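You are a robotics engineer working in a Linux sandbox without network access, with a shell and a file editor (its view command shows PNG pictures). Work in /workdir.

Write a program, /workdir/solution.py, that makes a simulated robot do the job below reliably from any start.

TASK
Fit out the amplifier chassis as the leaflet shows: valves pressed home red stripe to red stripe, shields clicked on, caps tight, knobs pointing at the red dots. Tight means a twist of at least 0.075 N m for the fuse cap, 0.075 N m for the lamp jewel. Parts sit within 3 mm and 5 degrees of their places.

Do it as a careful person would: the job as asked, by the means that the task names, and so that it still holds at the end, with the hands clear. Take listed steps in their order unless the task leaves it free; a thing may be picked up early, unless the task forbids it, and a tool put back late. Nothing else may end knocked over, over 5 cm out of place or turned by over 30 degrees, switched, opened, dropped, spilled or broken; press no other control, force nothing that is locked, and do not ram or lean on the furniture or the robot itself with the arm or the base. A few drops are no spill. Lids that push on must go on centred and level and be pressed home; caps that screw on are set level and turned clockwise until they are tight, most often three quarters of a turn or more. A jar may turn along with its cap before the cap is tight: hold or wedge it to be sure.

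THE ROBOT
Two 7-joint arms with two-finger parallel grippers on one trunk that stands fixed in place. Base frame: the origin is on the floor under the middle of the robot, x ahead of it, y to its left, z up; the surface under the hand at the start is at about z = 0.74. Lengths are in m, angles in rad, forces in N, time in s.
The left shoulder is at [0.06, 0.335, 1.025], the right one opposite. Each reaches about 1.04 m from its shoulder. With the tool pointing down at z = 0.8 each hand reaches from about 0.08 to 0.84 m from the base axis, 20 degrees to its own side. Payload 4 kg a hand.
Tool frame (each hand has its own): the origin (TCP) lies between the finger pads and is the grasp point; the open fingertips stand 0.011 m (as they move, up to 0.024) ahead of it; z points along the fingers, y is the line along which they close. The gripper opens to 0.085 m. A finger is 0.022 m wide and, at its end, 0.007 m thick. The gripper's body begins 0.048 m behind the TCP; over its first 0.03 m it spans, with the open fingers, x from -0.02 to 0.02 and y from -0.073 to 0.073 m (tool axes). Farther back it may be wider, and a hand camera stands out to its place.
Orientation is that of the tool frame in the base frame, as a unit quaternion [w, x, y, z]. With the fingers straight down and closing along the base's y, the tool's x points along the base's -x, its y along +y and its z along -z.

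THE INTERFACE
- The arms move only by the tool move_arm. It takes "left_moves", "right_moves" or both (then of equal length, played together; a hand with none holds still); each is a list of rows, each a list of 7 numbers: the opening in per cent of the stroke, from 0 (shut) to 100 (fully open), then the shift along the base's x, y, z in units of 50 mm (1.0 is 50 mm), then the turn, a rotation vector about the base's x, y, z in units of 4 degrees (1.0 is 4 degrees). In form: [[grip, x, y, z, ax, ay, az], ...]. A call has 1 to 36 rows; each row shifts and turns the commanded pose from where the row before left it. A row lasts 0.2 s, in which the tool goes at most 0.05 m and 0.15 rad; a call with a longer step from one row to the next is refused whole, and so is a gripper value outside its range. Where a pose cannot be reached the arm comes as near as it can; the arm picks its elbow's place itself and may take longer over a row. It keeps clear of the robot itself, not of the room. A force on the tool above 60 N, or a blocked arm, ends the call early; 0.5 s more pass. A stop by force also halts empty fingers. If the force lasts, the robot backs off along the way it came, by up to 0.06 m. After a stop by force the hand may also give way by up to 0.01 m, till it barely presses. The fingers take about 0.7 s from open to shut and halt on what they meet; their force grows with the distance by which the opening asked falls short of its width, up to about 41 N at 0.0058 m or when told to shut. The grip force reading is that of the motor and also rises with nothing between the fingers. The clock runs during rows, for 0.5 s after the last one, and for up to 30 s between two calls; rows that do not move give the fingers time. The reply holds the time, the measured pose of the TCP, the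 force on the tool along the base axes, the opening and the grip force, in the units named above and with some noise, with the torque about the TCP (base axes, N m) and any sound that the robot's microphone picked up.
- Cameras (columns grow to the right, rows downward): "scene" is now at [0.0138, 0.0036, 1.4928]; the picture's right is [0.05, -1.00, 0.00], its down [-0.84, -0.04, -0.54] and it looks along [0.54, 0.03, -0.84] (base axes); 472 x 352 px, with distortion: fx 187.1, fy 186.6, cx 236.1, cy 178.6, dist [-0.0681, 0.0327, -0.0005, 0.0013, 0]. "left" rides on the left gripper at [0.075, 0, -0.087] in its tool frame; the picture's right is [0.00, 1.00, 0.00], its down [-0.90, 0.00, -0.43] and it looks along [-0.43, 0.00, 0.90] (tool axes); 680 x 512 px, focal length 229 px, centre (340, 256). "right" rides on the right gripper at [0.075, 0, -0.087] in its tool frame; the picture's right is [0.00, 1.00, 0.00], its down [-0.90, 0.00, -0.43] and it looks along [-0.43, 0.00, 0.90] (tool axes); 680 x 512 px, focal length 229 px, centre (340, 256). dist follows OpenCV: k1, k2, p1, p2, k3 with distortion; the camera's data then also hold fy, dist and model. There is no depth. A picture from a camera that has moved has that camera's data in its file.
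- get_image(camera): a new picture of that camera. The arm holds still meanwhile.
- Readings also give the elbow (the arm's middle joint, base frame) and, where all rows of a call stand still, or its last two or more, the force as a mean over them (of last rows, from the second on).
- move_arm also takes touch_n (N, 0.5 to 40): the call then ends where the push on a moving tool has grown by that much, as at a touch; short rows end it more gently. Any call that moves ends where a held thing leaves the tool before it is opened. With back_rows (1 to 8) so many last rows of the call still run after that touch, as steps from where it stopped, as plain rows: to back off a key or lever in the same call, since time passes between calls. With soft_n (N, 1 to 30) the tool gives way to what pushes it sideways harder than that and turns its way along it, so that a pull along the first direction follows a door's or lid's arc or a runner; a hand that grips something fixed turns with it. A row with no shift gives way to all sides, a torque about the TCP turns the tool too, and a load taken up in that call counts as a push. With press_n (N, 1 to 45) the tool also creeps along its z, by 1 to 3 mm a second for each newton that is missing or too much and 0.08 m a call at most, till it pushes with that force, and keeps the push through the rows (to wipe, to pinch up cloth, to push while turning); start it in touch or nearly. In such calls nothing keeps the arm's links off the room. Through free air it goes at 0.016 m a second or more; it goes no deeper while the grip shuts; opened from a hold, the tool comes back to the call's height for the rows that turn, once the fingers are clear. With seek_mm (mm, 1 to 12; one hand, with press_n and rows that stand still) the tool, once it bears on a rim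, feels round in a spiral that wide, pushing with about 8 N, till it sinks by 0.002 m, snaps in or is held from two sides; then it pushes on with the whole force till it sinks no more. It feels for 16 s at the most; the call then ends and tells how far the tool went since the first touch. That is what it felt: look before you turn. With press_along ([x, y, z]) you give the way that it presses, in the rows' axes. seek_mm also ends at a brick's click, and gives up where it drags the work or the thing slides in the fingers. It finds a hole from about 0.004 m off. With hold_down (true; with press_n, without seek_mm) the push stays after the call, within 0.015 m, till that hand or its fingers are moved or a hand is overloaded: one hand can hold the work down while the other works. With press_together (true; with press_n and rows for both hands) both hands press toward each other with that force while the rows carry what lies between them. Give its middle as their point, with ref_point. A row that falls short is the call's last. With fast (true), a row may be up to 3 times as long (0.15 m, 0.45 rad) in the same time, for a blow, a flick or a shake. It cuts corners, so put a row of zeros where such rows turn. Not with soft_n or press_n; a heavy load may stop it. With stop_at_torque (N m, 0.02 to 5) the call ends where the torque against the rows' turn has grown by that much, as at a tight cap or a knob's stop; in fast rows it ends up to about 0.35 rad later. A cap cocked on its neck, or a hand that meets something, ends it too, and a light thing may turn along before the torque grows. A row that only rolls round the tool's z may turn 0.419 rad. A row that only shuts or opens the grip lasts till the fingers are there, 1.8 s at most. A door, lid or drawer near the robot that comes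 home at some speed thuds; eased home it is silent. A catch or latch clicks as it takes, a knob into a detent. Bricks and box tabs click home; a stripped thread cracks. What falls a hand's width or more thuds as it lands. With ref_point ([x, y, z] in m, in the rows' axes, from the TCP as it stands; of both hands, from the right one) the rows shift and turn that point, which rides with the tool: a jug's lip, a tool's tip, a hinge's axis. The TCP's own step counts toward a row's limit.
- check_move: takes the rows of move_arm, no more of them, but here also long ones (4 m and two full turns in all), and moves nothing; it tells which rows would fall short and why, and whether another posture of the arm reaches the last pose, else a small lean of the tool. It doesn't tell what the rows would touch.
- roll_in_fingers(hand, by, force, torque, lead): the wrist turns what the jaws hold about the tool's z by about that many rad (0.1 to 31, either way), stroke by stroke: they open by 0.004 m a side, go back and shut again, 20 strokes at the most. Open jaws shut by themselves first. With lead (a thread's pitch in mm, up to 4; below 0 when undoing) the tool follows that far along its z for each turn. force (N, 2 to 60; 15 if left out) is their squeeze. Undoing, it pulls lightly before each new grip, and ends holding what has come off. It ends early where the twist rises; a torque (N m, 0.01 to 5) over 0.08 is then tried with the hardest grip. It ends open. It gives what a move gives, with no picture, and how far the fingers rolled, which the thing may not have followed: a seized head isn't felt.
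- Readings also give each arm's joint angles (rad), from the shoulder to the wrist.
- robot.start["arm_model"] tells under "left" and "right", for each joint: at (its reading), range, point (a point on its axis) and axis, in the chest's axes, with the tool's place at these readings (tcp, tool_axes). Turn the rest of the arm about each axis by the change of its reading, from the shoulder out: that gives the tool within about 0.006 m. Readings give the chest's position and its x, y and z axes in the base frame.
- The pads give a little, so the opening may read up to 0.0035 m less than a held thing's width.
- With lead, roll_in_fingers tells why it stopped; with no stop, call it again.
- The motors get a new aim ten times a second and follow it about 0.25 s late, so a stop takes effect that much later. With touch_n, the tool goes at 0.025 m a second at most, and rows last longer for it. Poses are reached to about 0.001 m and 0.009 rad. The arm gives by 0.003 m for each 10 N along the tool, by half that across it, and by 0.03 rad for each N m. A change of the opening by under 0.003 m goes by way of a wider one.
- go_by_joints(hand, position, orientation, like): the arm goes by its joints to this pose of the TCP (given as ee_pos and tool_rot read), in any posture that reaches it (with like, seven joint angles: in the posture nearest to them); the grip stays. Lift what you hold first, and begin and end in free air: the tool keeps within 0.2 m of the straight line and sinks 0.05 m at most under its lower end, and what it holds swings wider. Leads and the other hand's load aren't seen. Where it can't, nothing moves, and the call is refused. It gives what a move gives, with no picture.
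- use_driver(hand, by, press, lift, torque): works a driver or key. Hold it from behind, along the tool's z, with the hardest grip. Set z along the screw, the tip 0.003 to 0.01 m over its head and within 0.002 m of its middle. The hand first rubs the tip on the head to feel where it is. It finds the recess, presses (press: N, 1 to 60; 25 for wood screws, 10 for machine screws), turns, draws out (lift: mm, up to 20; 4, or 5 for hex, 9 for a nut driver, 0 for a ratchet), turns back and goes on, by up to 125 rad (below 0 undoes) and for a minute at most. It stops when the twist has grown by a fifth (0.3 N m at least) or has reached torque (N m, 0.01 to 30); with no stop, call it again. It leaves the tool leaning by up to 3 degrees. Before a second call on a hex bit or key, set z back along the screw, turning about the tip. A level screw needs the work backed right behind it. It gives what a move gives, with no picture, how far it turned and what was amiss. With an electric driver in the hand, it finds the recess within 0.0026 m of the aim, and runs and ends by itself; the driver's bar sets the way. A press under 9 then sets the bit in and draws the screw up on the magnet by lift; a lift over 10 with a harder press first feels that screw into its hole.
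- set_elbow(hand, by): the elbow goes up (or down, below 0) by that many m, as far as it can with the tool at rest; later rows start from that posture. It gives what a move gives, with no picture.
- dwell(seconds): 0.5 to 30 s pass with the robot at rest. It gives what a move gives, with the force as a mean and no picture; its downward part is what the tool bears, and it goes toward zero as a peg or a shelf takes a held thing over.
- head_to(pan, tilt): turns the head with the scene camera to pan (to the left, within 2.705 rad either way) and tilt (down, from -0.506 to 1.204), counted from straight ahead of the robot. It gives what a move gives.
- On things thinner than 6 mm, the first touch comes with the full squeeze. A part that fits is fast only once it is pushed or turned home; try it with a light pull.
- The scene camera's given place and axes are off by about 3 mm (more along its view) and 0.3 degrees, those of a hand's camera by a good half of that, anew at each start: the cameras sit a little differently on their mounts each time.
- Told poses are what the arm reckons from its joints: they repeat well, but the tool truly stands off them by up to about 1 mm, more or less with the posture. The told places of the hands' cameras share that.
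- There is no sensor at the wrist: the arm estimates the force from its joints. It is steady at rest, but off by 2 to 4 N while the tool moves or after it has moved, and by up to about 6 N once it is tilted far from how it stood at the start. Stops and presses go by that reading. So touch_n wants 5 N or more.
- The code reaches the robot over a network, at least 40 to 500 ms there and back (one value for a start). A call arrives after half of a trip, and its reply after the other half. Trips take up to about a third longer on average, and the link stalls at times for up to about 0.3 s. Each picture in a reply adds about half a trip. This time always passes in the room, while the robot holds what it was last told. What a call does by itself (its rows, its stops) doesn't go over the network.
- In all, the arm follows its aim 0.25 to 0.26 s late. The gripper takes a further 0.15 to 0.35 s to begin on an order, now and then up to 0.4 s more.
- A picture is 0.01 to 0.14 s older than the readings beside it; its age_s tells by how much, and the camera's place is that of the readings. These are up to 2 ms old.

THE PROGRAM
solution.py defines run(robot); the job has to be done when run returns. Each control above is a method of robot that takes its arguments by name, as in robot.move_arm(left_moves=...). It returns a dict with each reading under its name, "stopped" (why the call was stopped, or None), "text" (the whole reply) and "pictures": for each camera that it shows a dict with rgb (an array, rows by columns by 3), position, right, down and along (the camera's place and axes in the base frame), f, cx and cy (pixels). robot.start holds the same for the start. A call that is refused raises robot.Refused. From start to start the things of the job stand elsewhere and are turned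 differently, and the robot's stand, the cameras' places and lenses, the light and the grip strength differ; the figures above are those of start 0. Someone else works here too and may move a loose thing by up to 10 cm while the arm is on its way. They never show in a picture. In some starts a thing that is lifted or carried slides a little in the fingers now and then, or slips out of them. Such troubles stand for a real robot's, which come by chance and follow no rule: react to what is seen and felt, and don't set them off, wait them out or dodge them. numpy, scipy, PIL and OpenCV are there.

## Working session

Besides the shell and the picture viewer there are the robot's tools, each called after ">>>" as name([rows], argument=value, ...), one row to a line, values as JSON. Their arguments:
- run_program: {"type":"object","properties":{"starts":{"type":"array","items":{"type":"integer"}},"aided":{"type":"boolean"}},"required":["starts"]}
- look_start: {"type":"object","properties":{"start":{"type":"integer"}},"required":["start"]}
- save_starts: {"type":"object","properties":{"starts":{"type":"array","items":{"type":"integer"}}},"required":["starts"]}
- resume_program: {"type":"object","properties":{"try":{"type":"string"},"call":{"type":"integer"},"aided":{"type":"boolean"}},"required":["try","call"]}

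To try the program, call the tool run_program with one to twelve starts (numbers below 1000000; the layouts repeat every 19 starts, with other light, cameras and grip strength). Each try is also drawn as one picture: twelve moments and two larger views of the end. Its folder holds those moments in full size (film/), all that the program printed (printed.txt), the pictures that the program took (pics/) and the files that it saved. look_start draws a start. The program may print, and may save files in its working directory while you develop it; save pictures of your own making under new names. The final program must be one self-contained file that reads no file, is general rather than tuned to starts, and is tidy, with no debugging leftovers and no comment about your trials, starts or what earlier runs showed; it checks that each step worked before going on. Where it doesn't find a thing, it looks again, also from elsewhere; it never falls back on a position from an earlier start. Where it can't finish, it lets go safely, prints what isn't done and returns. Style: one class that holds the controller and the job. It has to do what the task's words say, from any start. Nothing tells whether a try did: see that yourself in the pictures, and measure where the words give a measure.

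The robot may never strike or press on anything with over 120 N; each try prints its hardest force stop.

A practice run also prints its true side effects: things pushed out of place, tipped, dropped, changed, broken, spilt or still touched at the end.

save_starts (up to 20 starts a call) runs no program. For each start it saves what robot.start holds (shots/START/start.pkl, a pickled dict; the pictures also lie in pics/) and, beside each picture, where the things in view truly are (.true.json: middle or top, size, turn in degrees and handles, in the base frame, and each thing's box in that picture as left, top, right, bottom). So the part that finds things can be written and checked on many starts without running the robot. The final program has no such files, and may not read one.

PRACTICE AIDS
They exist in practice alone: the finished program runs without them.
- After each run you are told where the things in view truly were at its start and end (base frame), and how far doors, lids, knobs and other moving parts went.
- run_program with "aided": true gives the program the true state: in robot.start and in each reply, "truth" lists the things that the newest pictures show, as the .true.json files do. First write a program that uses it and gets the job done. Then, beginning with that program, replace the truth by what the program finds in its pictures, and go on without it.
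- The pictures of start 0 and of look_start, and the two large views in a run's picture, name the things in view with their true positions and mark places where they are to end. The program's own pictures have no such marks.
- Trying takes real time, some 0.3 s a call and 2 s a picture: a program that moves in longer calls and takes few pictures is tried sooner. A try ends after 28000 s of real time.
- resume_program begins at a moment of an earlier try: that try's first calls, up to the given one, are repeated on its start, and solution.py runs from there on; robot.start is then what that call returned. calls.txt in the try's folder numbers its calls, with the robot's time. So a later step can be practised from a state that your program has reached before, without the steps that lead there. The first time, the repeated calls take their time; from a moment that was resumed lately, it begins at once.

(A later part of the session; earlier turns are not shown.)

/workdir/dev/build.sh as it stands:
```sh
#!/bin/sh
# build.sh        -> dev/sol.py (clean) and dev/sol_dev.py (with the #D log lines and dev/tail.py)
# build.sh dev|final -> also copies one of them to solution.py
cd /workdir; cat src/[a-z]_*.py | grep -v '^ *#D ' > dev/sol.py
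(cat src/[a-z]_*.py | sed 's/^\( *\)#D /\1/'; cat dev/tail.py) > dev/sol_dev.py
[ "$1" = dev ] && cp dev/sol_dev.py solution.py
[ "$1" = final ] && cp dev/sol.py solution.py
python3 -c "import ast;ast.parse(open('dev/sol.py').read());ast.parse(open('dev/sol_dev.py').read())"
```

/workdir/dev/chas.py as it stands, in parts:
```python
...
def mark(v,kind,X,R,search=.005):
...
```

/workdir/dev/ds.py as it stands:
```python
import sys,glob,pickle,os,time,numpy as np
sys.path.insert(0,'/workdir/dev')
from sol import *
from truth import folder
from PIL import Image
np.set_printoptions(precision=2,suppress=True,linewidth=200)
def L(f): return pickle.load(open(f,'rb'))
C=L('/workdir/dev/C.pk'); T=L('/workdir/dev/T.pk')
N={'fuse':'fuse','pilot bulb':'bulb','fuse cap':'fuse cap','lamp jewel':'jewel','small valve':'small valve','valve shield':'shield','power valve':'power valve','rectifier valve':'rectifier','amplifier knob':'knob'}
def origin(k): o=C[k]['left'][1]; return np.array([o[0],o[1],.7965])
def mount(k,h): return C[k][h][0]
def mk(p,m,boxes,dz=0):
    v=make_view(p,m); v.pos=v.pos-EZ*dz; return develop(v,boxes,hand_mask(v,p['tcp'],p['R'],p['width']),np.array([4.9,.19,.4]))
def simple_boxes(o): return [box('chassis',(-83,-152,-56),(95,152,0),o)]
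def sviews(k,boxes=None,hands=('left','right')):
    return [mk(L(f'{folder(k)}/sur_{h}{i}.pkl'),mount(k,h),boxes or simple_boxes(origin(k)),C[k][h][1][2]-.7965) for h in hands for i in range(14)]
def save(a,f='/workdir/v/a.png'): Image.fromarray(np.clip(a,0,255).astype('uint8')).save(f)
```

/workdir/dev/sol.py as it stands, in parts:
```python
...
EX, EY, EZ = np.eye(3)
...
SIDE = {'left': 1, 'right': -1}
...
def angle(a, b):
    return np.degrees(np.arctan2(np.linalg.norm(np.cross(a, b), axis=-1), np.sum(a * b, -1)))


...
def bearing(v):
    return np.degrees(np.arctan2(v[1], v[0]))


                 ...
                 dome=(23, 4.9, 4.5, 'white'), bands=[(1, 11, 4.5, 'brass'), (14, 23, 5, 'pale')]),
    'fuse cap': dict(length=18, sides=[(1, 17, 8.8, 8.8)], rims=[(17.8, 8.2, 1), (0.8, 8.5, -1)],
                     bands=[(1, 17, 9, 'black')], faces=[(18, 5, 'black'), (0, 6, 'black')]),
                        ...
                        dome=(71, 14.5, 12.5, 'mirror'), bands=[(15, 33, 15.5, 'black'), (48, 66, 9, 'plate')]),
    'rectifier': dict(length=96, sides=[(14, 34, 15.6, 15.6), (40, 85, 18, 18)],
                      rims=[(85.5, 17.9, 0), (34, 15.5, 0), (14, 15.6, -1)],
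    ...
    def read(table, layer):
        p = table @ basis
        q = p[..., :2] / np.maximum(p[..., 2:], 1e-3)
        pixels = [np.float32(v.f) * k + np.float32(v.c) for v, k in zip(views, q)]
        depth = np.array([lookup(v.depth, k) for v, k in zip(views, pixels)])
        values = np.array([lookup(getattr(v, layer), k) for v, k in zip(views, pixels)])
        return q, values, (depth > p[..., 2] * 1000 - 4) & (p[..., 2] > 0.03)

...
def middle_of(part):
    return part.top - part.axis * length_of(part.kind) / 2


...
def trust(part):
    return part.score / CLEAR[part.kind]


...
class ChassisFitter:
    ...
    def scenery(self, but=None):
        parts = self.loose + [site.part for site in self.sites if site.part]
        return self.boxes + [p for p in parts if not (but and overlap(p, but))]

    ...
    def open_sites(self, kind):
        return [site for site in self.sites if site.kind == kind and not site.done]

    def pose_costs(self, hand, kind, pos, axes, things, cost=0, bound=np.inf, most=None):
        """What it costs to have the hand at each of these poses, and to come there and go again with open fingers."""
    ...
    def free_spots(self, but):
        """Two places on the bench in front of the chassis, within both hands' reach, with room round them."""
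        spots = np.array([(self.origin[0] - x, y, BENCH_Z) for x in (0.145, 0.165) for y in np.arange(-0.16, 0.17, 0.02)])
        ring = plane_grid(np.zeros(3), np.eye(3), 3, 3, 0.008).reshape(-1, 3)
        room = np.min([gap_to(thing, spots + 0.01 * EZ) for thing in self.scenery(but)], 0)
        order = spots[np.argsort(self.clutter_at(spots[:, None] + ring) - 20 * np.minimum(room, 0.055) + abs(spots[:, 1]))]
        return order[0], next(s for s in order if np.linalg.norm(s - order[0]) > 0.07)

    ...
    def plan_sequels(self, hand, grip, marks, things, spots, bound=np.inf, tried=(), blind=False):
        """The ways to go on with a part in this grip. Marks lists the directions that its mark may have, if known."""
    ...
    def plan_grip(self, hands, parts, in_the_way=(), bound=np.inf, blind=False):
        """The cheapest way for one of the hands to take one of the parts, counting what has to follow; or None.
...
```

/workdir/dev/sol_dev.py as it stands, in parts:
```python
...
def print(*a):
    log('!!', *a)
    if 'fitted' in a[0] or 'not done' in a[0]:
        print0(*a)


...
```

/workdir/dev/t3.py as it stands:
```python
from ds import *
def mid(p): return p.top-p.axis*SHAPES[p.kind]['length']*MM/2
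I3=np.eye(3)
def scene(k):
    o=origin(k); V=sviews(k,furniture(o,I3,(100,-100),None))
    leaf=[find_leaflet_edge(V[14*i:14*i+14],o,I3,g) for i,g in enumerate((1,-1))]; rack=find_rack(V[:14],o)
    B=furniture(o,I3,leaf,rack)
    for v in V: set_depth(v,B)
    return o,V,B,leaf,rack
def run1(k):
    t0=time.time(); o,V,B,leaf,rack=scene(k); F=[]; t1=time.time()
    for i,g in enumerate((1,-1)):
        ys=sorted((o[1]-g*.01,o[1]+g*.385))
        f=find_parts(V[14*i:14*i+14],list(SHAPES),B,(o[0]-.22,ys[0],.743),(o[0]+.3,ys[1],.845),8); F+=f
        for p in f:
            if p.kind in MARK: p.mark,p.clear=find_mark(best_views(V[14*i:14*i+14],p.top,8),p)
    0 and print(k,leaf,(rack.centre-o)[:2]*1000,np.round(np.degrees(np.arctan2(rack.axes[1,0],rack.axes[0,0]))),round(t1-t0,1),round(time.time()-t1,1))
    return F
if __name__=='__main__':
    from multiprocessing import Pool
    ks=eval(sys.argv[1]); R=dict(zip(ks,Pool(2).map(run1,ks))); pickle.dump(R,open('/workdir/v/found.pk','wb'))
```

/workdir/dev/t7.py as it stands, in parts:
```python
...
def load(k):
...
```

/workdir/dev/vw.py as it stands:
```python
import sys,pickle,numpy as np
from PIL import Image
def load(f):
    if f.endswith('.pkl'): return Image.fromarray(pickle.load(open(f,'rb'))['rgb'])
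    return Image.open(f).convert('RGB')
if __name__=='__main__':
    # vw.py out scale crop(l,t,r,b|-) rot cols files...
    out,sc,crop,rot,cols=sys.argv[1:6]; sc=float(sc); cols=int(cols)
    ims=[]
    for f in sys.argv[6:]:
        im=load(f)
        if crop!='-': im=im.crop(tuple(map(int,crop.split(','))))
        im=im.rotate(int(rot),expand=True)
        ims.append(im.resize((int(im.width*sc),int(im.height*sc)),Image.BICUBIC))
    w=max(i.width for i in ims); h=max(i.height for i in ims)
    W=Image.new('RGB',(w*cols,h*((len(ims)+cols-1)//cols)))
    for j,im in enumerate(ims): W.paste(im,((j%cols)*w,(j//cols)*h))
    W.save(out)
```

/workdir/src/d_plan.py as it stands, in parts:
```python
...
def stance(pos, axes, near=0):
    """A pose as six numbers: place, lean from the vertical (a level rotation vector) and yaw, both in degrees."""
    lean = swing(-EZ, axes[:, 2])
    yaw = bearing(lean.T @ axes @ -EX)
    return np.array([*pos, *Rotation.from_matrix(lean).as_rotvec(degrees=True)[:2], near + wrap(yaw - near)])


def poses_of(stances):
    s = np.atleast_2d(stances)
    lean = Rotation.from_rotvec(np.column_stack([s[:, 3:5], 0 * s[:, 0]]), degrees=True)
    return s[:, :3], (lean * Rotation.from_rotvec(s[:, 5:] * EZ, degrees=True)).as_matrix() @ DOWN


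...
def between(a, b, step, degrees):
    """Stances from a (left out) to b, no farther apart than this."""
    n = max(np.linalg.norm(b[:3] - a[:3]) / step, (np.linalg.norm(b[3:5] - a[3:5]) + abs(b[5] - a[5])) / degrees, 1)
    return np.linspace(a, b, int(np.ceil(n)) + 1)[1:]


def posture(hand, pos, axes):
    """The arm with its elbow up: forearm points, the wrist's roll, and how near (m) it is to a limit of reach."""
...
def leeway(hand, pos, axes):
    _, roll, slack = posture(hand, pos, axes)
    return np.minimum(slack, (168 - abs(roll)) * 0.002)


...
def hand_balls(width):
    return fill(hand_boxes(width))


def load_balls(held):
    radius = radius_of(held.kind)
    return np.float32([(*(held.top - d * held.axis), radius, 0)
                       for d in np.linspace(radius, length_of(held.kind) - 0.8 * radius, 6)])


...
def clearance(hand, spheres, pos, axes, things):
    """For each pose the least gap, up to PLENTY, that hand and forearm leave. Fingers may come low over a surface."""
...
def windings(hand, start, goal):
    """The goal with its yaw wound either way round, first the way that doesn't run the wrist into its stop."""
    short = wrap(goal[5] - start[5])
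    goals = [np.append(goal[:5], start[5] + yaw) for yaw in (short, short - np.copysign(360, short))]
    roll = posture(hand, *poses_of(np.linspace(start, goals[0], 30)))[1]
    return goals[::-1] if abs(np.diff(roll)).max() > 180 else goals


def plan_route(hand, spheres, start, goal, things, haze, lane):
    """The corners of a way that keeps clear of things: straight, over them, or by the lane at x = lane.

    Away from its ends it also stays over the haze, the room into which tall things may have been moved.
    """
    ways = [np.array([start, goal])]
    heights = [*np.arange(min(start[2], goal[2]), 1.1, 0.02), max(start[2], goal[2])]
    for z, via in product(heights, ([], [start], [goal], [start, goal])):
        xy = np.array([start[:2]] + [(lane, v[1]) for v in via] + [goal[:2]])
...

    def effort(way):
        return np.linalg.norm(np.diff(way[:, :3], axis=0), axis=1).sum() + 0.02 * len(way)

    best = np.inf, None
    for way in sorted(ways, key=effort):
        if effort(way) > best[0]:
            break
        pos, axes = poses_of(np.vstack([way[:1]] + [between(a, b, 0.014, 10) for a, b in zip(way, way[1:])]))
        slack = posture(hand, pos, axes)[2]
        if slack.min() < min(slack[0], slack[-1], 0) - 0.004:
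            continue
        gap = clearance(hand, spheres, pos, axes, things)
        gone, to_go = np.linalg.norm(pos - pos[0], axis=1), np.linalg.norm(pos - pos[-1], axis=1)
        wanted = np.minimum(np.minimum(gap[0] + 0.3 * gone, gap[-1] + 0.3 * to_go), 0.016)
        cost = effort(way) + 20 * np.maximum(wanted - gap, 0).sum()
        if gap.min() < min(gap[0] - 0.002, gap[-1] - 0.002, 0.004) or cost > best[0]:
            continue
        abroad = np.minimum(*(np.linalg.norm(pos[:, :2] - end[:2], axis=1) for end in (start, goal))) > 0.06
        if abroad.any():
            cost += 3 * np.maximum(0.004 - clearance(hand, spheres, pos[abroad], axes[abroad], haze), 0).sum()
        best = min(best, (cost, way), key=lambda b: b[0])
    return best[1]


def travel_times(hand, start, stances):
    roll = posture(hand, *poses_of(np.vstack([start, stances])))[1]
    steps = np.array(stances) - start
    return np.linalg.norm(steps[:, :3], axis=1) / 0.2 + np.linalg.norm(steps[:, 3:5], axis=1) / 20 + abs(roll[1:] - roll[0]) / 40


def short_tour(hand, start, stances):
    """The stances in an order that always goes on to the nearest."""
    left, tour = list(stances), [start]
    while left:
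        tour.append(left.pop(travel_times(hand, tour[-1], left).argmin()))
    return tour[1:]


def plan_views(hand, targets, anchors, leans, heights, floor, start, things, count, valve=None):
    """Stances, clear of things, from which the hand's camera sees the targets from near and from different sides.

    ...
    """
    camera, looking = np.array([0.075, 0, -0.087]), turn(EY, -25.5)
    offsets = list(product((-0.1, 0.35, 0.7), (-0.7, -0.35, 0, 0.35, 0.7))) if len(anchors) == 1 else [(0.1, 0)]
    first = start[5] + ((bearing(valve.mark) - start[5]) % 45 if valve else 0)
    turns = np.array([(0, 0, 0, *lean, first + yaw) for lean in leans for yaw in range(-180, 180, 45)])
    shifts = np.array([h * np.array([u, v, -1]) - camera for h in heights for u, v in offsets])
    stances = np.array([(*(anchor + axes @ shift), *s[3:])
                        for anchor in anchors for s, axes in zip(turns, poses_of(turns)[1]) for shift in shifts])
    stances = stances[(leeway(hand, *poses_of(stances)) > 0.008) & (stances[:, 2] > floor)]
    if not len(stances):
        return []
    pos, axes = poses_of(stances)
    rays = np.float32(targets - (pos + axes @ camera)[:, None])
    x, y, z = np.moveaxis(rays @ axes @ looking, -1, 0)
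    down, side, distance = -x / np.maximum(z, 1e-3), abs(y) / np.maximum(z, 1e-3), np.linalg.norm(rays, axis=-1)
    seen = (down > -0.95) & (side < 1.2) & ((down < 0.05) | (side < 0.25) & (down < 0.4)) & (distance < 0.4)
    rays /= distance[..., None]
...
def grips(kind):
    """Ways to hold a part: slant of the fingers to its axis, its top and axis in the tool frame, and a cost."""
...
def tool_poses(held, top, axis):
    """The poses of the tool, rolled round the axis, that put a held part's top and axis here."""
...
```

```bash
cd /workdir; cat src/c_room.py; cat dev/nw.py; ls v/nw*.pk | wc -l
```

```text
# ---------------------------------------------------------------- the workplace

# Places on the chassis, in mm from the middle of its top under the row of sockets.
NOVAL = [(0, y, 12) for y in (125, 80, 35)]
OCTAL = [(0, y, 15) for y in (-18, -68, -122)]
DOTS = [(-42.5, y, 0) for y in (118, 72, 26, -20)]
SHAFTS = [(-58, y, 0) for _, y, _ in DOTS]
LAMP_HOLDER, FUSE_HOLDER = (-58, -72, 11), (-58, -122, 18)
CHASSIS_HEIGHT = 0.0565
RACK_SIZE = (226, 100, 20)


def furniture(origin, axes, leaflet, rack):
    """What stands round the chassis; leaflet gives the left and right edges (mm) of the one behind it."""
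    floor = origin - EZ * CHASSIS_HEIGHT
    boxes = [box('chassis', (-85, -155, -57), (95, 155, 0), origin, axes),
             box('transformer', (47, 89, 0), (83, 125, 55), origin, axes),
             box('transformer', (50, -32, 0), (100, 40, 52), origin, axes),
             box('transformer', (50, -140, 0), (105, -52, 56), origin, axes),
             box('pedals', (14, 364, 0), (146, 900, 12), floor, axes),
             box('pedals', (8, 380, 0), (150, 900, 48), floor, axes),
             box('pedals', (45, 400, 0), (135, 900, 66), floor, axes),
             box('ukulele', (-35, -900, 0), (85, -445, 55), floor, axes),
             box('wall', (330, -1500, 0), (400, 1500, 1200), floor, axes),
             box('shelf', (105, -1500, 580), (330, 60, 1000), floor, axes),
             box('shelf', (200, -95, 410), (330, -45, 600), floor, axes),
             box('trunk', (-150, -150, 0), (110, 150, 1600))]
    for x, left, right in ((122, *leaflet), (200, 900, 370), (132, -390, -900)):
        boxes.append(box('leaflet', (0, right, 0), (90, left, 305), floor + axes @ EX * x * MM, axes @ turn(EY, 28)))
        boxes.append(box('leaflet', (x + 25, right - 4, 0), (330, left + 4, 20), floor, axes))
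    for places, radius in ((NOVAL, 11), (OCTAL, 14), ([LAMP_HOLDER, FUSE_HOLDER], 7), (SHAFTS, 3)):
        boxes += [box('fitting', (x - radius, y - radius, 0), (x + radius, y + radius, z or 12), origin, axes)
                  for x, y, z in places]
    return boxes + ([rack] if rack else [])


def find_rack(views, origin):
    """The rack as a box, by its dark grey top with the bench around it; None where the views show none."""
    step, (length, width, height) = 0.002, RACK_SIZE
    low = np.array([origin[0] - 0.32, origin[1] - 0.5, BENCH_Z + height * MM])
    share, amount = shares(views, ['rack', 'bench'], low, low + [0.66, 1.0, 0], step)
    picture = share[0, ..., 0] - np.maximum(share[0, ..., 1], ramp(amount[0], 2.5, 1))
    cells, best = plane_grid(np.zeros(3), np.eye(3), 70, 70, step / MM), (0.8, None, None)
    for yaw in np.arange(-90, 90, 1.5):
        q = abs(cells @ turn(EZ, yaw))
        outside = np.maximum(q[..., 0] - length / 2, q[..., 1] - width / 2)
        inside, border = ramp(outside, 1, -1) * (outside > -14), ramp(outside, -1, 1) * (outside < 10)
        fit = cv2.matchTemplate(picture, np.float32(inside / inside.sum() - border / border.sum()), cv2.TM_CCORR)
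        if fit.max() > best[0]:
            best = fit.max(), np.unravel_index(fit.argmax(), fit.shape), yaw
    if best[1] is None:
        return None
    centre = low + np.array([best[1][0] + 70, best[1][1] + 70, 0]) * step
    return box('rack', (-length / 2, -width / 2, -height), (length / 2, width / 2, 0), centre, turn(EZ, best[2]))


def bench_seen(views, points):
    """Whether at least two views show bare bench at each of these points."""
    votes = 0
    for v in views:
        pixels, depth = project(v, points), (points - v.pos) @ v.axes[:, 2]
        votes += ((likeness(lookup(v.colour, pixels), MATERIALS['bench']) > 0.6)
                  & (lookup(v.depth, pixels) > 0) & (depth > 0.04) & (depth < 0.45))
    return votes >= 2


def find_leaflet_edge(views, origin, axes, side):
    """How far (mm) the leaflet behind the chassis reaches to this side, by where the bare bench begins."""
    floor = origin - EZ * CHASSIS_HEIGHT + axes @ [0.2, side * 0.22, 0]
    bare = bench_seen(views, plane_grid(floor, axes * [1, side, 1], 25, 65, 0.002)).mean(0)
    edges = np.arange(15, 116)
    return side * (220 + 2 * (edges[np.argmax([bare[k:k + 15].mean() - 2 * bare[k - 15:k].mean() for k in edges])] - 65))


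LANDMARKS = [(kind, np.array(p) * MM) for kind, places in (('noval', NOVAL), ('octal', OCTAL), ('dot', DOTS)) for p in places]


def spot_chassis(view):
    """The score, origin and yaw of the row of white sockets that fits a wide view best."""
    step, centre = 0.002, np.array([0.58, 0, BENCH_Z + CHASSIS_HEIGHT + 0.012])
    picture = lookup(view.rgb, project(view, plane_grid(centre, np.eye(3), 200, 280, step))).mean(2, dtype=np.float32)
    cells, best = plane_grid(np.zeros(3), np.eye(3), 40, 90, step), (0, None, None)
    for yaw in np.arange(-30, 30.1, 1.5):
        x, y, _ = np.moveaxis(cells @ turn(EZ, yaw) / MM, -1, 0)
        discs = sum(ramp(np.hypot(x, y - p[1]), r + 1, r - 1) for row, r in ((NOVAL, 12.3), (OCTAL, 16)) for p in row)
        score, cell = best_match(picture, discs, (abs(x + 5) < 30) & (abs(y) < 150))
        if score > best[0]:
            best = score, centre + np.array([*cell * step, -0.012]), yaw
    return best


def best_match(picture, pattern, mask):
    """How well the pattern fits the picture at best, and how many cells off the picture's middle that is."""
    fit = cv2.matchTemplate(np.float32(picture), np.float32(pattern), cv2.TM_CCOEFF_NORMED, mask=np.float32(mask))
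    fit[~(abs(fit) <= 1)] = 0
    i, j = np.unravel_index(fit.argmax(), fit.shape)
    if not (0 < i < fit.shape[0] - 1 and 0 < j < fit.shape[1] - 1):
        return 0, np.zeros(2)
    before, after = np.array([fit[i - 1, j], fit[i, j - 1]]), np.array([fit[i + 1, j], fit[i, j + 1]])
    return fit[i, j], (i, j) + (before - after) / 2 / (before + after - 2 * fit[i, j] - 1e-9) - (np.array(fit.shape) - 1) / 2


def find_landmark(view, kind, point, axes, search):
    """The score and place of an empty socket or a red dot near the point."""
    step, size = 0.25, 20 if kind == 'dot' else 60
    cells = size + int(search / MM / step)
    picture = lookup(view.rgb, project(view, plane_grid(point, axes, cells, cells, step * MM))).astype(np.float32)
    x, y, _ = np.moveaxis(plane_grid(np.zeros(3), np.eye(3), size, size, step), -1, 0)

    def disc(cx, cy, radius):
        return ramp(np.hypot(x - cx, y - cy), radius + step / 2, radius - step / 2)

    def bar(x0, x1, half):
        return ramp(np.maximum(abs(y) - half, np.maximum(x0 - x, x - x1)), step / 2, -step / 2)

    if kind == 'dot':
        picture, pattern, radius = (picture[..., 0] - picture[..., 1]) / (picture.mean(2) + 10), disc(0, 0, 1.8), 4.5
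    else:
        if kind == 'noval':
            holes = [disc(5.95 * np.cos(a), 5.95 * np.sin(a), 0.9) for a in np.radians(np.arange(-144, 145, 36))]
            holes, radius = holes + [bar(-10.8, -4.7, 0.9)], 10.5
        else:
            holes = [disc(8.73 * np.cos(a), 8.73 * np.sin(a), 1.5) for a in np.radians(np.arange(22.5, 360, 45))]
            holes, radius = holes + [disc(0, 0, 4), bar(-5.8, -3.8, 1.2), bar(-16, -10.6, 0.9)], 14
        picture, pattern = picture[..., 1], -np.minimum(sum(holes), 1)
    pixel = np.linalg.norm(point - view.pos) / view.f[0] / MM
    score, cell = best_match(picture, blur(np.float32(pattern), 0.7 * pixel / step), np.hypot(x, y) < radius)
    return score, point + axes[:, :2] @ cell * step * MM


def sight_landmarks(view, origin, axes, search):
    """The landmarks that the view shows well, as (place on the chassis, place seen)."""
    sightings = []
    for kind, place in LANDMARKS:
        point = origin + axes @ place
        if np.linalg.norm(project(view, point) - view.c * [1, 0.7]) < view.f[0]:
            score, seen = find_landmark(view, kind, point, axes, search)
            if score > 0.75:
                sightings.append((place, seen))
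    return sightings


def calibrate(pictures, origin, yaw):
    """The camera's mount and the chassis' origin and yaw that agree with all pictures; None if they show too little."""
    axes = turn(EZ, yaw)
    first = sight_landmarks(make_view(pictures[0]), origin, axes, 0.014)
    if len(first) < 3:
        return None
    origin = origin + np.median([seen - origin - axes @ place for place, seen in first], axis=0)
    sightings = [(p, np.array(sight_landmarks(make_view(p), origin, axes, 0.007))) for p in pictures]
    sightings = [(p, s[:, 0], project(make_view(p), s[:, 1])) for p, s in sightings if len(s) >= 3]
    if len(sightings) < 4:
        return None

    def errors(x):
        rot = turn(EZ, yaw + np.degrees(x[9]))
        misses = [project(make_view(p, x[:6]), origin + x[6:9] + places @ rot.T) - pixels for p, places, pixels in sightings]
        return np.concatenate([m.ravel() for m in misses] + [x[:3] * 100, x[3:6] * 67])

    x = least_squares(errors, np.zeros(10), loss='soft_l1', f_scale=0.3, x_scale=1e-3).x
    return x[:6], origin + x[6:9], yaw + np.degrees(x[9])

from ds import *
for f in sorted(glob.glob('../v/nw*.pk')):
    d=L(f); h,a,g,o=d['hand'],d['start'],d['goal'],d['o']
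    sp=np.vstack([hand_balls(round(d['width'],3))]+([load_balls(d['held'])] if d['held'] else []))
    R=lambda s:np.round(np.r_[(s[:3]-o)*1000,s[3:]])
    print(f,h,np.round(o*1000),R(a),R(g),d['held'] and d['held'].kind)
    for s in (a,g):
        col=np.array([s+UP*z for z in np.arange(0,.13,.02)]); P=poses_of(col)
        print('   gap',np.round(clearance(h,sp,*P,d['things'])*1000),'slack',np.round(posture(h,*P)[2]*1000),'roll',np.round(posture(h,*P)[1][0]))
        z=P[0][[0,3,6]],P[1][[0,3,6]]
        print('     ',[min(d['things'],key=lambda t:clearance(h,sp,z[0][i:i+1],z[1][i:i+1],[t])[0]).__dict__.get('name','part') for i in range(3)])
39
```

```bash
cd /workdir; python3 - <<'E'
import re
s=open('src/d_plan.py').read()
a=s.index('def plan_route'); b=s.index('def travel_times')
new='''def effort(way):
    return np.linalg.norm(np.diff(np.array(way)[:, :3], axis=0), axis=1).sum() + 0.02 * len(way)


def ways_between(start, goal, lane):
    """The corners of ways that go straight, over the top, or by the lane at x = lane; the shortest first."""
    ways = [[start, goal]]
    heights = [*np.arange(min(start[2], goal[2]), 1.1, 0.02), max(start[2], goal[2])]
    for z, via in product(heights, ([], [start], [goal], [start, goal])):
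        xy = np.array([start[:2]] + [(lane, v[1]) for v in via] + [goal[:2]])
        share = np.cumsum(np.r_[0, np.linalg.norm(np.diff(xy, axis=0), axis=1) + 1e-3])[:, None]
        level = np.column_stack([xy, np.full(len(xy), z), start[3:] + share / share[-1] * (goal - start)[3:]])
        ways.append([start, *level, goal])
    return sorted(ways, key=effort)


def plan_route(hand, spheres, start, goal, things, haze, lane):
    """The corners of a way that keeps clear of things, with side steps at its ends if need be; or None.

    Away from its ends it also stays over the haze, the room into which tall things may have been moved.
    """
    ends = poses_of([start, goal])
    end_gaps, least_slack = clearance(hand, spheres, *ends, things), min(*posture(hand, *ends)[2], 0) - 0.004

    def price(way):
        pos, axes = poses_of(np.vstack([way[0]] + [between(a, b, 0.014, 10) for a, b in zip(way, way[1:])]))
        if posture(hand, pos, axes)[2].min() < least_slack:
            return np.inf
        gap, offsets = clearance(hand, spheres, pos, axes, things), pos - ends[0][:, None]
        if gap.min() < min(end_gaps.min() - 0.002, 0.004):
            return np.inf
        wanted = np.minimum((end_gaps[:, None] + 0.3 * np.linalg.norm(offsets, axis=-1)).min(0), 0.016)
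        abroad = np.linalg.norm(offsets[..., :2], axis=-1).min(0) > 0.06
        hazy = 0.004 - clearance(hand, spheres, pos[abroad], axes[abroad], haze) if abroad.any() else 0
        return effort(way) + 20 * np.maximum(wanted - gap, 0).sum() + 3 * np.maximum(hazy, 0).sum()

    def cheapest(ways):
        least, best = np.inf, None
        for way in ways:
            cost = price(way) if effort(way) < least else np.inf
            if cost < least:
                least, best = cost, way
        return best

    def side_step(end):
        shifts = product((-0.08, -0.04, 0, 0.04, 0.08), (-0.06, 0, 0.06), (0.02, 0.06, 0.12))
        steps = np.array([(*(end[:3] + shift), *(share * end[3:5]), end[5]) for shift in shifts for share in (1, 0.5, 0)])
        pos, axes = poses_of(steps)
        room = clearance(hand, spheres, pos, axes, things) + np.minimum(posture(hand, pos, axes)[2], 0.06) + 0.2 * pos[:, 2]
        costs = {k: price([end, steps[k]]) - 10 * room[k] for k in np.argsort(-room)[:60]}
        best = min(costs, key=costs.get)
        return steps[best] if np.isfinite(costs[best]) else end

    return (cheapest(ways_between(start, goal, lane))
            or cheapest([start, *way, goal] for way in ways_between(side_step(start), side_step(goal), lane)))


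'''
open('src/d_plan.py','w').write(s[:a]+new+s[b:])
E
sh dev/build.sh; cat > dev/nw.py <<'E'
from ds import *
import time
for f in sorted(glob.glob('../v/nw*.pk')):
    d=L(f); h,a,g,o=d['hand'],d['start'],d['goal'],d['o']
    sp=np.vstack([hand_balls(round(d['width'],3))]+([load_balls(d['held'])] if d['held'] else []))
    R=lambda s:np.round(np.r_[(s[:3]-o)*1000,s[3:]]).astype(int)
    t=time.process_time(); r=[plan_route(h,sp,a,e,d['things'],d['haze'],o[0]-.14) is not None for e in windings(h,a,g)]
    if not r[0] or len(sys.argv)>1:
        P=poses_of([a,g]); print(f[5:],h,R(a),R(g),r,f'{time.process_time()-t:.1f}s gap',np.round(clearance(h,sp,*P,d['things'])*1000),'slack',np.round(posture(h,*P)[2]*1000),'roll',np.round(posture(h,*P)[1]))
E
cd dev; export OMP_NUM_THREADS=1 OPENBLAS_NUM_THREADS=1; time python3 nw.py
```

```text
nw12_1.pk right [  74 -306   28  -25    0  -45] [  -6 -238    1    0  -25   90] [False, False] 0.3s gap [28. 13.] slack [112.   9.] roll [104.  90.]
nw18_1.pk right [-102 -186    0   25    0 -290] [-199 -225  -18    0  -25 -425] [False, False] 0.4s gap [22. 12.] slack [106.  17.] roll [-80. -60.]
nw6_54.pk right [ -13 -311    3  -25    0  280] [ -21 -279   -2    0  -25  415] [False, False] 0.3s gap [30. 30.] slack [99. 14.] roll [51. 61.]
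nw7_22.pk left [-106  629  174    0    0   80] [-150 -109    8   45  -11  -57] [False, False] 4.9s gap [30. 13.] slack [153.  30.] roll [-145. -162.]
nw7_23.pk left [-106  629  174    0    0   80] [-48 -63 122  45 -11 -12] [False, False] 1.7s gap [30. 14.] slack [153.  13.] roll [-145. -130.]
nw7_24.pk left [-106  629  174    0    0   80] [-115  -92   34   45  -11  -12] [False, False] 4.9s gap [30. 20.] slack [153.  31.] roll [-145. -120.]
nw7_26.pk left [-106  629  174    0    0   80] [-156 -115   48   22   -6  -57] [False, False] 5.6s gap [30. 16.] slack [153. 108.] roll [-145. -164.]
nw7_27.pk left [-106  629  174    0    0   80] [-104  -87   64   22   -6  213] [False, False] 4.8s gap [30. 16.] slack [153. 107.] roll [-145.  101.]
nw7_28.pk left [-106  629  174    0    0   80] [-146  -75   24   45  -11  258] [False, False] 4.8s gap [30. 16.] slack [153.  47.] roll [-145.  154.]
nw7_30.pk left [-106  629  174    0    0   80] [-158 -125   54   22   -6  -57] [False, False] 5.4s gap [30. 14.] slack [153. 101.] roll [-145. -164.]
nw7_31.pk left [-106  629  174    0    0   80] [-106  -97   71   22   -6  213] [False, False] 4.9s gap [30. 23.] slack [153. 101.] roll [-145.  101.]
nw7_32.pk left [-106  629  174    0    0   80] [-151 -112    3   45  -11  213] [False, False] 5.0s gap [30. 13.] slack [153.  29.] roll [-145.  108.]
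nw7_34.pk left [-106  629  174    0    0   80] [-160 -124   59   22   -6  -57] [False, False] 5.2s gap [30. 12.] slack [153. 100.] roll [-145. -164.]
nw7_35.pk left [-106  629  174    0    0   80] [-108  -96   76   22   -6  213] [False, False] 4.3s gap [30. 22.] slack [153. 100.] roll [-145.  101.]
nw7_36.pk left [-106  629  174    0    0   80] [-150  -84   36   45  -11  258] [False, False] 4.7s gap [30. 12.] slack [153.  40.] roll [-145.  154.]
nw7_38.pk left [-106  629  174    0    0   80] [-152  -99    8   45  -11  -57] [False, False] 6.2s gap [30. 12.] slack [153.  37.] roll [-145. -161.]
nw7_39.pk left [-106  629  174    0    0   80] [-50 -53 122  45 -11 -12] [False, False] 2.7s gap [30. 18.] slack [153.  20.] roll [-145. -129.]
nw7_40.pk left [-106  629  174    0    0   80] [-117  -81   34   45  -11  -12] [False, False] 5.0s gap [30. 10.] slack [153.  38.] roll [-145. -119.]
nw7_42.pk left [-106  629  174    0    0   80] [-125  -85   26   45  -11  -57] [False, False] 4.6s gap [30. 21.] slack [153.  39.] roll [-145. -163.]
nw7_43.pk left [-106  629  174    0    0   80] [-112  -86   70   22   -6  213] [False, False] 4.0s gap [30. 17.] slack [153. 107.] roll [-145.  102.]
nw7_44.pk left [-106  629  174    0    0   80] [-160 -115   53   22   -6  213] [False, False] 4.4s gap [30. 13.] slack [153. 106.] roll [-145.  107.]
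nw7_46.pk left [-106  629  174    0    0   80] [-148  -98   -2   45  -11  -57] [False, False] 5.4s gap [30. 15.] slack [153.  39.] roll [-145. -161.]
nw7_47.pk left [-106  629  174    0    0   80] [-141  -72   26   45  -11  258] [False, False] 4.1s gap [30. 19.] slack [153.  48.] roll [-145.  154.]
nw7_48.pk left [-106  629  174    0    0   80] [-144  -99   -1   45  -11  213] [False, False] 5.4s gap [30. 14.] slack [153.  38.] roll [-145.  108.]
nw7_50.pk left [-106  629  174    0    0   80] [-156 -116   55   22   -6  -57] [False, False] 4.4s gap [30. 15.] slack [153. 104.] roll [-145. -164.]
nw7_51.pk left [-106  629  174    0    0   80] [-149 -103    4   45  -11  213] [False, False] 4.7s gap [30. 14.] slack [153.  35.] roll [-145.  108.]
nw7_52.pk left [-106  629  174    0    0   80] [-146  -76   31   45  -11  258] [False, False] 4.4s gap [30. 15.] slack [153.  45.] roll [-145.  154.]
real	2m4.286s
user	1m51.651s
sys	0m12.522s
```

```bash
cd /workdir/dev; export OMP_NUM_THREADS=1 OPENBLAS_NUM_THREADS=1; cat pz.py | head -50; cat > q1.py <<'E'
from t7 import *
for k,kind in ((7,'power valve'),(10,'small valve'),(13,'bulb'),(1,'small valve'),(13,'small valve'),(8,'small valve')):
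    f=load(k); o=f.origin
    print(k,np.round(o*1000), 'rack',np.round((f.rack.centre-o)*1000),round(bearing(f.rack.axes[:,0])))
    for p in f.loose:
        if p.kind==kind and trust(p)>.55: print('   ',kind,np.round((middle_of(p)-o)*1000),np.round(p.axis,2),round(trust(p),2),None if p.mark is None else np.round(p.mark,2))
E
python3 q1.py; ls ../shots | head -30 | tr '\n' ' '
```

```text
"""helpers on job pictures"""
from ds import *
import re
def num(f): return int(re.findall(r'(\d+)\.pkl?$',f)[0])
def pics(run): return sorted(glob.glob(f'/workdir/runs/{run}/p[0-9]*.pkl'),key=num)
def rawview(p):
    v=make_view(p,p['mount']); v.pos=v.pos-p['offset']; return v
def dview(p,boxes):
    v=rawview(p); return develop(v,boxes+p['other'],hand_mask(v,*p['pose'],p['width']),p['bench'])
def crop(v,point,half=0.03,size=240,up=EZ):
    """virtual camera looking at point"""
    z=unit(point-v.pos); x=unit(np.cross(z,up)); y=np.cross(z,x)
    g=plane_grid(point,np.stack([y,x],1),size//2,size//2,half*2/size)
    return cv2.remap(v.rgb,np.float32(project(v,g)),None,cv2.INTER_CUBIC)
def sheet(ims,cols,f='/workdir/v/a.png',labels=None):
    h,w=ims[0].shape[:2]; rows=(len(ims)+cols-1)//cols
    W=np.zeros((rows*h,cols*w,3),np.uint8)
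    for i,im in enumerate(ims):
        im=np.ascontiguousarray(im)
        if labels: cv2.putText(im,labels[i],(2,12),cv2.FONT_HERSHEY_SIMPLEX,0.4,(255,255,0),1)
        W[i//cols*h:(i//cols+1)*h,i%cols*w:(i%cols+1)*w]=im
    save(W,f)
7 [466.   1. 796.] rack [-38. 230. -46.] -2
    power valve [202. 295. -15.] [0. 0. 1.] 1.06 [-0.8  -0.59  0.  ]
    power valve [ 49. 202.  -9.] [0. 0. 1.] 0.97 [-0.55  0.83  0.  ]
10 [516.  -1. 796.] rack [ -2. 240. -46.] 0
    small valve [-65. 313. -27.] [0. 0. 1.] 1.13 [ 0.95 -0.3   0.  ]
    small valve [ 27. 214. -14.] [0. 0. 1.] 0.99 [-0.82  0.57  0.  ]
    small valve [-104.  137.  -46.] [-0.06 -1.    0.  ] 0.88 None
    small valve [  2. -92.  11.] [1.   0.01 0.  ] 0.57 None
13 [515.   0. 796.] rack [-48. 240. -46.] 2
    bulb [ -5. 311. -52.] [-0.95 -0.3   0.  ] 1.11 None
    bulb [-147. -393.  -48.] [-0.02  0.9   0.44] 0.71 None
1 [515.  49. 796.] rack [-18. 238. -46.] -6
    small valve [  9. 209. -14.] [0. 0. 1.] 0.98 [-0.78  0.63  0.  ]
    small valve [-66. 362. -27.] [0. 0. 1.] 0.97 [ 0.43 -0.9   0.  ]
    small valve [-94. 161. -46.] [ 0.6  0.8 -0. ] 0.6 [-0.47  0.35  0.81]
13 [515.   0. 796.] rack [-48. 240. -46.] 2
    small valve [-75. 213. -14.] [0. 0. 1.] 1.06 [-0.93 -0.36  0.  ]
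    small valve [-17. 214. -14.] [0. 0. 1.] 1.03 [-0.84  0.55  0.  ]
    small valve [-11. 340. -46.] [ 0.82 -0.57  0.  ] 0.79 [0.47 0.68 0.57]
    small valve [   9. -108.   26.] [-0.47 -0.88  0.  ] 0.57 None
8 [415. -51. 796.] rack [ -4. 240. -46.] 0
    small valve [ 26. 215. -14.] [0. 0. 1.] 1.01 [-0.83  0.56  0.  ]
    small valve [-32. 215. -14.] [0. 0. 1.] 0.98 [-0.94 -0.35  0.  ]
    small valve [-105.  346.  -46.] [-0.43  0.9  -0.  ] 0.72 None
0 1 10 11 12 13 14 15 16 17 18 2 3 4 5 6 7 8 9 
```

```bash
cd /workdir/dev; export OMP_NUM_THREADS=1 OPENBLAS_NUM_THREADS=1; python3 - <<'E'
s=open('../src/d_plan.py').read()
s=s.replace("stances = stances[(leeway(hand, *poses_of(stances)) > 0.008) & (stances[:, 2] > floor)]","stances = stances[(leeway(hand, *poses_of(stances)) > 0.025) & (stances[:, 2] > floor)]")
open('../src/d_plan.py','w').write(s)
E
sh build.sh; cat > q2.py <<'E'
from t7 import *
def fitted(f,upto):
    for s in f.sites:
        if s.kind==upto: break
        s.part=Record(kind=s.kind,top=s.top,axis=EZ,mark=s.mark); s.done=True
    f.loose=[p for p in f.loose if p.kind=='thumb nut' or f.open_sites(p.kind)]
if __name__=='__main__':
    f=load(7); fitted(f,'power valve'); o=f.origin
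    for p in [p for p in f.loose if p.kind=='power valve']:
        pl=f.plan_grip(SIDE,[p]); print(np.round((p.top-o)*1000),pl.hand,pl.way,pl.cost,pl.grip.slant,stance(pl.pos,pl.axes).round(2))
        g=grips('power valve')[0]; pos,axes=tool_poses(g,p.top,p.axis)
        print(np.round(f.pose_costs('left','power valve',pos,axes,f.scenery(p)),1))
        for sq in f.plan_sequels('left',g,p.mark@axes,f.scenery(p),f.free_spots(p)): print(sq.way,np.round(sq.cost,1))
        print([round(bearing(a@-EX)) for a in axes])
    print(f.leaflet)
E
python3 q2.py; python3 vw.py ../v/a.png 2 - 0 2 ../shots/7/pics/000_scene.png ../shots/10/pics/000_scene.png
```

```text
[202. 295.  26.] left insert 0.7048644365170483 0 [  0.67   0.3    0.82   0.     0.   -30.  ]
[0.  0.  0.  0.  0.  0.  0.  0.6 inf inf 0.8 0.1 0.  0.  0.  0.  0.1 0.2 inf inf inf 2.1 0.1 0.1 0.1 0.  0.  0.  0.  0.  0.1 0.1 0.1 0.  0.  0. ]
insert [1.3 1.1 1.  0.9 0.8 0.7 0.7 1.2 inf inf inf inf inf inf inf inf inf 2.3 0.7 0.6 0.6 0.7 0.8 0.9 1.  1.3 3.1 inf inf inf inf inf inf inf inf 3. ]
insert [inf inf inf inf inf inf inf inf inf inf inf inf inf inf inf inf inf inf inf inf inf inf inf inf inf inf inf inf inf inf inf inf inf inf inf inf]
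pass [6.6]
[-90, -80, -70, -60, -50, -40, -30, -20, -10, 0, 10, 20, 30, 40, 50, 60, 70, 80, 90, 100, 110, 120, 130, 140, 150, 160, 170, 180, -170, -160, -150, -140, -130, -120, -110, -100]
[ 49. 202.  32.] left insert 0.7142424756131661 0 [   0.51    0.2     0.82    0.      0.   -130.  ]
[0.  0.  0.  0.  0.1 0.2 0.9 inf inf 0.6 0.1 0.1 0.1 0.1 0.  0.  0.  0.  0.  0.  0.  0.  0.1 0.1 0.1 0.1 0.1 0.1 0.1 0.1 0.1 0.1 0.  0.  0.  0. ]
insert [inf inf inf inf inf inf inf 2.3 0.7 0.6 0.6 0.7 0.8 0.9 1.  1.3 3.1 inf inf inf inf inf inf inf inf 3.  1.3 1.1 1.  0.9 0.8 0.7 0.7 1.2 inf inf]
insert [inf inf inf inf inf inf inf inf inf inf inf inf inf inf inf inf inf inf inf inf inf inf inf inf inf inf inf inf inf inf inf inf inf inf inf inf]
pass [6.6]
[-90, -80, -70, -60, -50, -40, -30, -20, -10, 0, 10, 20, 30, 40, 50, 60, 70, 80, 90, 100, 110, 120, 130, 140, 150, 160, 170, 180, -170, -160, -150, -140, -130, -120, -110, -100]
[np.int64(204), np.int64(-218)]
```

```bash
cd /workdir/dev; export OMP_NUM_THREADS=1 OPENBLAS_NUM_THREADS=1; cat > q3.py <<'E'
from t7 import *
N={'bulb':1,'fuse':1,'jewel':1,'fuse cap':1,'small valve':3,'shield':3,'power valve':2,'rectifier':1,'knob':4,'thumb nut':0}
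for k in range(19):
    f=load(k); o=f.origin; s=''
    for kind,n in N.items():
        for p in sorted([p for p in f.loose if p.kind==kind],key=lambda p:-trust(p))[n:]:
            s+=f' {kind}{np.round((middle_of(p)-o)*1000).astype(int)}{angle(p.axis,EZ):.0f}/{trust(p):.2f}'.replace('  ',' ')
    print(k,s)
E
python3 q3.py | cut -c1-420
```

```text
0  bulb[-147 -393 -48]63/0.72 fuse[-45 388 -47]80/0.65 fuse[-87 388 -47]80/0.64 thumb nut[ -73 -350 -51]0/1.22 thumb nut[ 39 -350 -51]0/1.20 thumb nut[ -17 -350 -51]0/1.19 thumb nut[ 95 -350 -51]0/1.16 thumb nut[ 48 257 -48]90/0.65 thumb nut[-170 377 -48]90/0.63 thumb nut[-129 377 -48]90/0.62
1  bulb[-38 403 -47]75/0.76 bulb[-148 -393 -48]62/0.73 fuse[-86 390 -48]68/0.55 knob[-137 -391 -44]48/0.59 thumb nut[ -74 -350 -51]0/1.29 thumb nut[ 38 -350 -51]0/1.28 thumb nut[ -18 -350 -51]0/1.24 thumb nut[ 94 -350 -51]0/1.20 thumb nut[-128 378 -48]90/0.66 thumb nut[-170 378 -48]90/0.66 thumb nut[125 368 -36]90/0.64 thumb nut[ 76 367 -36]90/0.61
2  bulb[-148 -393 -48]63/0.71 bulb[-86 384 -46]72/0.63 fuse[-45 388 -47]81/0.63 knob[-137 -393 -46]90/0.61 thumb nut[ -74 -349 -51]0/1.17 thumb nut[ 38 -349 -51]0/1.16 thumb nut[ -18 -349 -51]0/1.14 thumb nut[ 94 -349 -51]0/1.11 thumb nut[-170 378 -48]90/0.66 thumb nut[ 57 367 -36]90/0.65 thumb nut[ 53 185 -48]90/0.64 thumb nut[ 86 367 -36]90/0.63 thumb nut[-129 378 -48]90/0.62 thumb nut[126 367 -36]90/0.61
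3  bulb[-146 -393 -49]64/0.70 fuse[-86 388 -47]79/0.62 fuse[-49 388 -46]78/0.62 thumb nut[ -72 -350 -51]0/1.21 thumb nut[ 40 -350 -51]0/1.19 thumb nut[ -16 -350 -51]0/1.15 thumb nut[ 96 -350 -51]0/1.13 thumb nut[ 29 367 -36]90/0.67 thumb nut[ 78 367 -36]90/0.64 thumb nut[ 99 367 -36]90/0.62 thumb nut[-135 358 -48]90/0.60 thumb nut[ 56 367 -36]90/0.59 thumb nut[-178 350 -48]90/0.57
4  bulb[-146 -393 -49]64/0.74 bulb[-85 384 -49]69/0.61 fuse[15 -3 5]61/0.64 fuse[-45 388 -46]76/0.62 fuse[-85 356 -48]68/0.56 knob[-135 -393 -46]90/0.62 thumb nut[ -72 -349 -51]0/1.22 thumb nut[ 40 -349 -51]0/1.21 thumb nut[ -16 -349 -51]0/1.19 thumb nut[ 96 -349 -51]0/1.16 thumb nut[ 30 367 -36]90/0.65 thumb nut[-128 378 -48]90/0.61 thumb nut[126 367 -36]90/0.60 thumb nut[-167 377 -48]90/0.55
5  bulb[-29 409 -46]81/0.74 bulb[-148 -394 -49]66/0.71 bulb[-71 409 -48]81/0.69 small valve[  8 -108  26]90/0.57 knob[-137 -393 -47]49/0.59 thumb nut[ -74 -350 -51]0/1.22 thumb nut[ -18 -350 -51]0/1.21 thumb nut[ 38 -350 -51]0/1.21 thumb nut[ 94 -350 -51]0/1.15 thumb nut[ 29 367 -36]90/0.68 thumb nut[-170 377 -48]90/0.66 thumb nut[-128 377 -48]90/0.66 thumb nut[129 369 -39]0/0.55
6  bulb[-146 -393 -49]64/0.70 bulb[-85 384 -47]72/0.63 fuse[-45 388 -46]79/0.64 thumb nut[ -72 -350 -51]0/1.14 thumb nut[ 40 -350 -51]0/1.11 thumb nut[ -16 -350 -51]0/1.10 thumb nut[ 96 -349 -51]0/1.08 thumb nut[-128 378 -48]90/0.62 thumb nut[ 91 367 -36]90/0.59 thumb nut[-170 379 -49]79/0.57
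7  bulb[-147 -394 -49]65/0.66 fuse[-45 388 -47]80/0.65 fuse[-87 388 -48]81/0.63 rectifier[ -3 -72 61]177/0.57 thumb nut[ -73 -351 -51]0/1.10 thumb nut[ -17 -351 -51]0/1.08 thumb nut[ 39 -351 -51]0/1.08 thumb nut[ 95 -351 -51]0/1.05 thumb nut[-128 378 -48]90/0.59 thumb nut[ 30 367 -36]90/0.58 thumb nut[-47 262 -31]0/0.57 thumb nut[-170 378 -48]90/0.56
8  bulb[-147 -393 -48]64/0.69 fuse[-44 389 -46]83/0.65 fuse[-85 388 -45]82/0.64 thumb nut[ -74 -350 -51]0/1.19 thumb nut[ 39 -350 -51]0/1.18 thumb nut[ -17 -350 -51]0/1.14 thumb nut[ 95 -350 -51]0/1.11 thumb nut[ 32 367 -36]90/0.67 thumb nut[-128 379 -48]90/0.62 thumb nut[-171 379 -49]81/0.58 thumb nut[128 369 -39]0/0.55
9  bulb[-146 -392 -48]60/0.74 bulb[-86 385 -47]73/0.67 fuse[-45 388 -47]79/0.67 fuse[-86 355 -48]116/0.59 knob[-136 -393 -46]90/0.61 thumb nut[ -72 -349 -51]0/1.24 thumb nut[ 40 -349 -51]0/1.23 thumb nut[ -16 -349 -51]0/1.20 thumb nut[ 96 -349 -51]0/1.17 thumb nut[ 30 367 -36]90/0.65 thumb nut[-128 379 -48]90/0.62 thumb nut[-169 378 -48]90/0.61 thumb nut[ 73 240 -48]90/0.58 thumb nut[ 43 367 -36]90/0.56
10  bulb[-148 -393 -49]64/0.73 bulb[-86 384 -46]75/0.64 fuse[-44 388 -46]73/0.63 small valve[ 2 -92 11]90/0.57 knob[-138 -393 -47]53/0.59 thumb nut[ -74 -349 -51]0/1.23 thumb nut[ 38 -349 -51]0/1.21 thumb nut[ -18 -349 -51]0/1.20 thumb nut[ 94 -350 -51]0/1.16 thumb nut[ 30 367 -36]90/0.63 thumb nut[-169 378 -48]90/0.63 thumb nut[-128 378 -48]90/0.62 thumb nut[ 56 367 -36]90/0.59
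11  bulb[-147 -393 -48]64/0.69 fuse[-29 401 -46]83/0.69 fuse[-70 388 -46]84/0.65 shield[207 383 -5]169/0.57 thumb nut[ -73 -350 -51]0/1.12 thumb nut[ -17 -350 -51]0/1.09 thumb nut[ 39 -350 -51]0/1.09 thumb nut[ 95 -350 -51]0/1.05 thumb nut[-129 379 -48]90/0.72 thumb nut[ 29 367 -36]90/0.70 thumb nut[ 66 287 -39]93/0.68 thumb nut[125 367 -36]90/0.67 thumb nut[ 64 251 -48]90/0.66 thumb nut[ 87 367 -36]90/0.63 thumb nut
12  bulb[-146 -393 -49]64/0.68 fuse[-45 388 -46]80/0.64 fuse[-87 387 -45]76/0.62 small valve[265 207 -26]90/0.67 knob[-136 -389 -44]45/0.58 thumb nut[ -73 -350 -51]0/1.13 thumb nut[ -17 -350 -51]0/1.12 thumb nut[ 39 -350 -51]0/1.11 thumb nut[ 95 -350 -51]0/1.05 thumb nut[-128 377 -48]90/0.63 thumb nut[ 71 367 -36]90/0.60 thumb nut[-168 377 -48]90/0.58 thumb nut[115 225 -48]90/0.55
13  bulb[-147 -393 -48]64/0.71 small valve[  9 -108  26]90/0.57 thumb nut[ -73 -350 -51]0/1.13 thumb nut[ 39 -350 -51]0/1.12 thumb nut[ -17 -350 -51]0/1.11 thumb nut[ 95 -350 -51]0/1.06 thumb nut[ 69 274 -48]90/0.77 thumb nut[ 70 246 -48]90/0.69 thumb nut[126 368 -36]90/0.65 thumb nut[-128 378 -48]90/0.62 thumb nut[ 97 367 -36]90/0.61 thumb nut[ 61 367 -36]90/0.60 thumb nut[-168 377 -48]90/0.58
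14  bulb[-148 -394 -49]64/0.76 bulb[-86 383 -49]66/0.61 fuse[-45 388 -47]82/0.64 knob[-137 -393 -46]53/0.62 thumb nut[ -74 -350 -51]0/1.28 thumb nut[ 38 -350 -51]0/1.27 thumb nut[ -18 -350 -51]0/1.25 thumb nut[ 94 -351 -51]0/1.22 thumb nut[-129 378 -48]90/0.66 thumb nut[-170 378 -48]90/0.65 thumb nut[-12 219 -31]0/0.56
15  bulb[-147 -393 -48]62/0.71 bulb[-86 385 -47]77/0.67 fuse[-45 388 -46]82/0.66 small valve[  9 -108  26]90/0.58 knob[-137 -394 -46]90/0.61 thumb nut[ -74 -350 -51]0/1.13 thumb nut[ 39 -350 -51]0/1.11 thumb nut[ -17 -350 -51]0/1.11 thumb nut[ 95 -350 -51]0/1.07 thumb nut[ 29 367 -36]90/0.68 thumb nut[-128 378 -48]90/0.68 thumb nut[-170 378 -48]90/0.67 thumb nut[ 87 367 -36]90/0.61
16  bulb[-148 -393 -48]63/0.67 bulb[-85 384 -49]66/0.65 fuse[-48 388 -47]73/0.67 small valve[  7 -108  26]90/0.57 knob[-137 -393 -46]90/0.60 thumb nut[ -74 -350 -51]0/1.11 thumb nut[ -18 -350 -51]0/1.08 thumb nut[ 38 -350 -51]0/1.07 thumb nut[ 94 -350 -51]0/1.05 thumb nut[-170 379 -48]90/0.64 thumb nut[-129 378 -48]90/0.64 thumb nut[125 368 -36]90/0.63 thumb nut[ 84 266 -48]90/0.62
17  bulb[-147 -394 -48]63/0.74 bulb[-76 374 -48]69/0.61 fuse[-39 376 -45]78/0.63 fuse[-71 360 -48]66/0.61 fuse[18 -8 6]69/0.55 knob[-137 -395 -46]90/0.62 thumb nut[ 39 -351 -51]0/1.20 thumb nut[ -73 -351 -51]0/1.20 thumb nut[ -17 -351 -51]0/1.17 thumb nut[ 95 -352 -51]0/1.16 thumb nut[ 29 367 -36]90/0.68 thumb nut[125 367 -36]90/0.63 thumb nut[ 88 367 -36]90/0.61 thumb nut[-129 377 -48]90/0.60 thumb nut[-169 377 -48]
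18  bulb[-148 -393 -48]63/0.70 bulb[-172 381 -52]90/0.57 fuse[-45 388 -47]81/0.64 fuse[-86 388 -47]83/0.63 fuse[-81 -29 14]23/0.59 knob[-137 -393 -46]90/0.61 thumb nut[ 39 -350 -51]0/1.19 thumb nut[ -73 -350 -51]0/1.18 thumb nut[ -17 -350 -51]0/1.16 thumb nut[ 95 -350 -51]0/1.13 thumb nut[ 29 367 -36]90/0.69 thumb nut[-129 385 -48]90/0.67 thumb nut[ 76 367 -36]90/0.64
```

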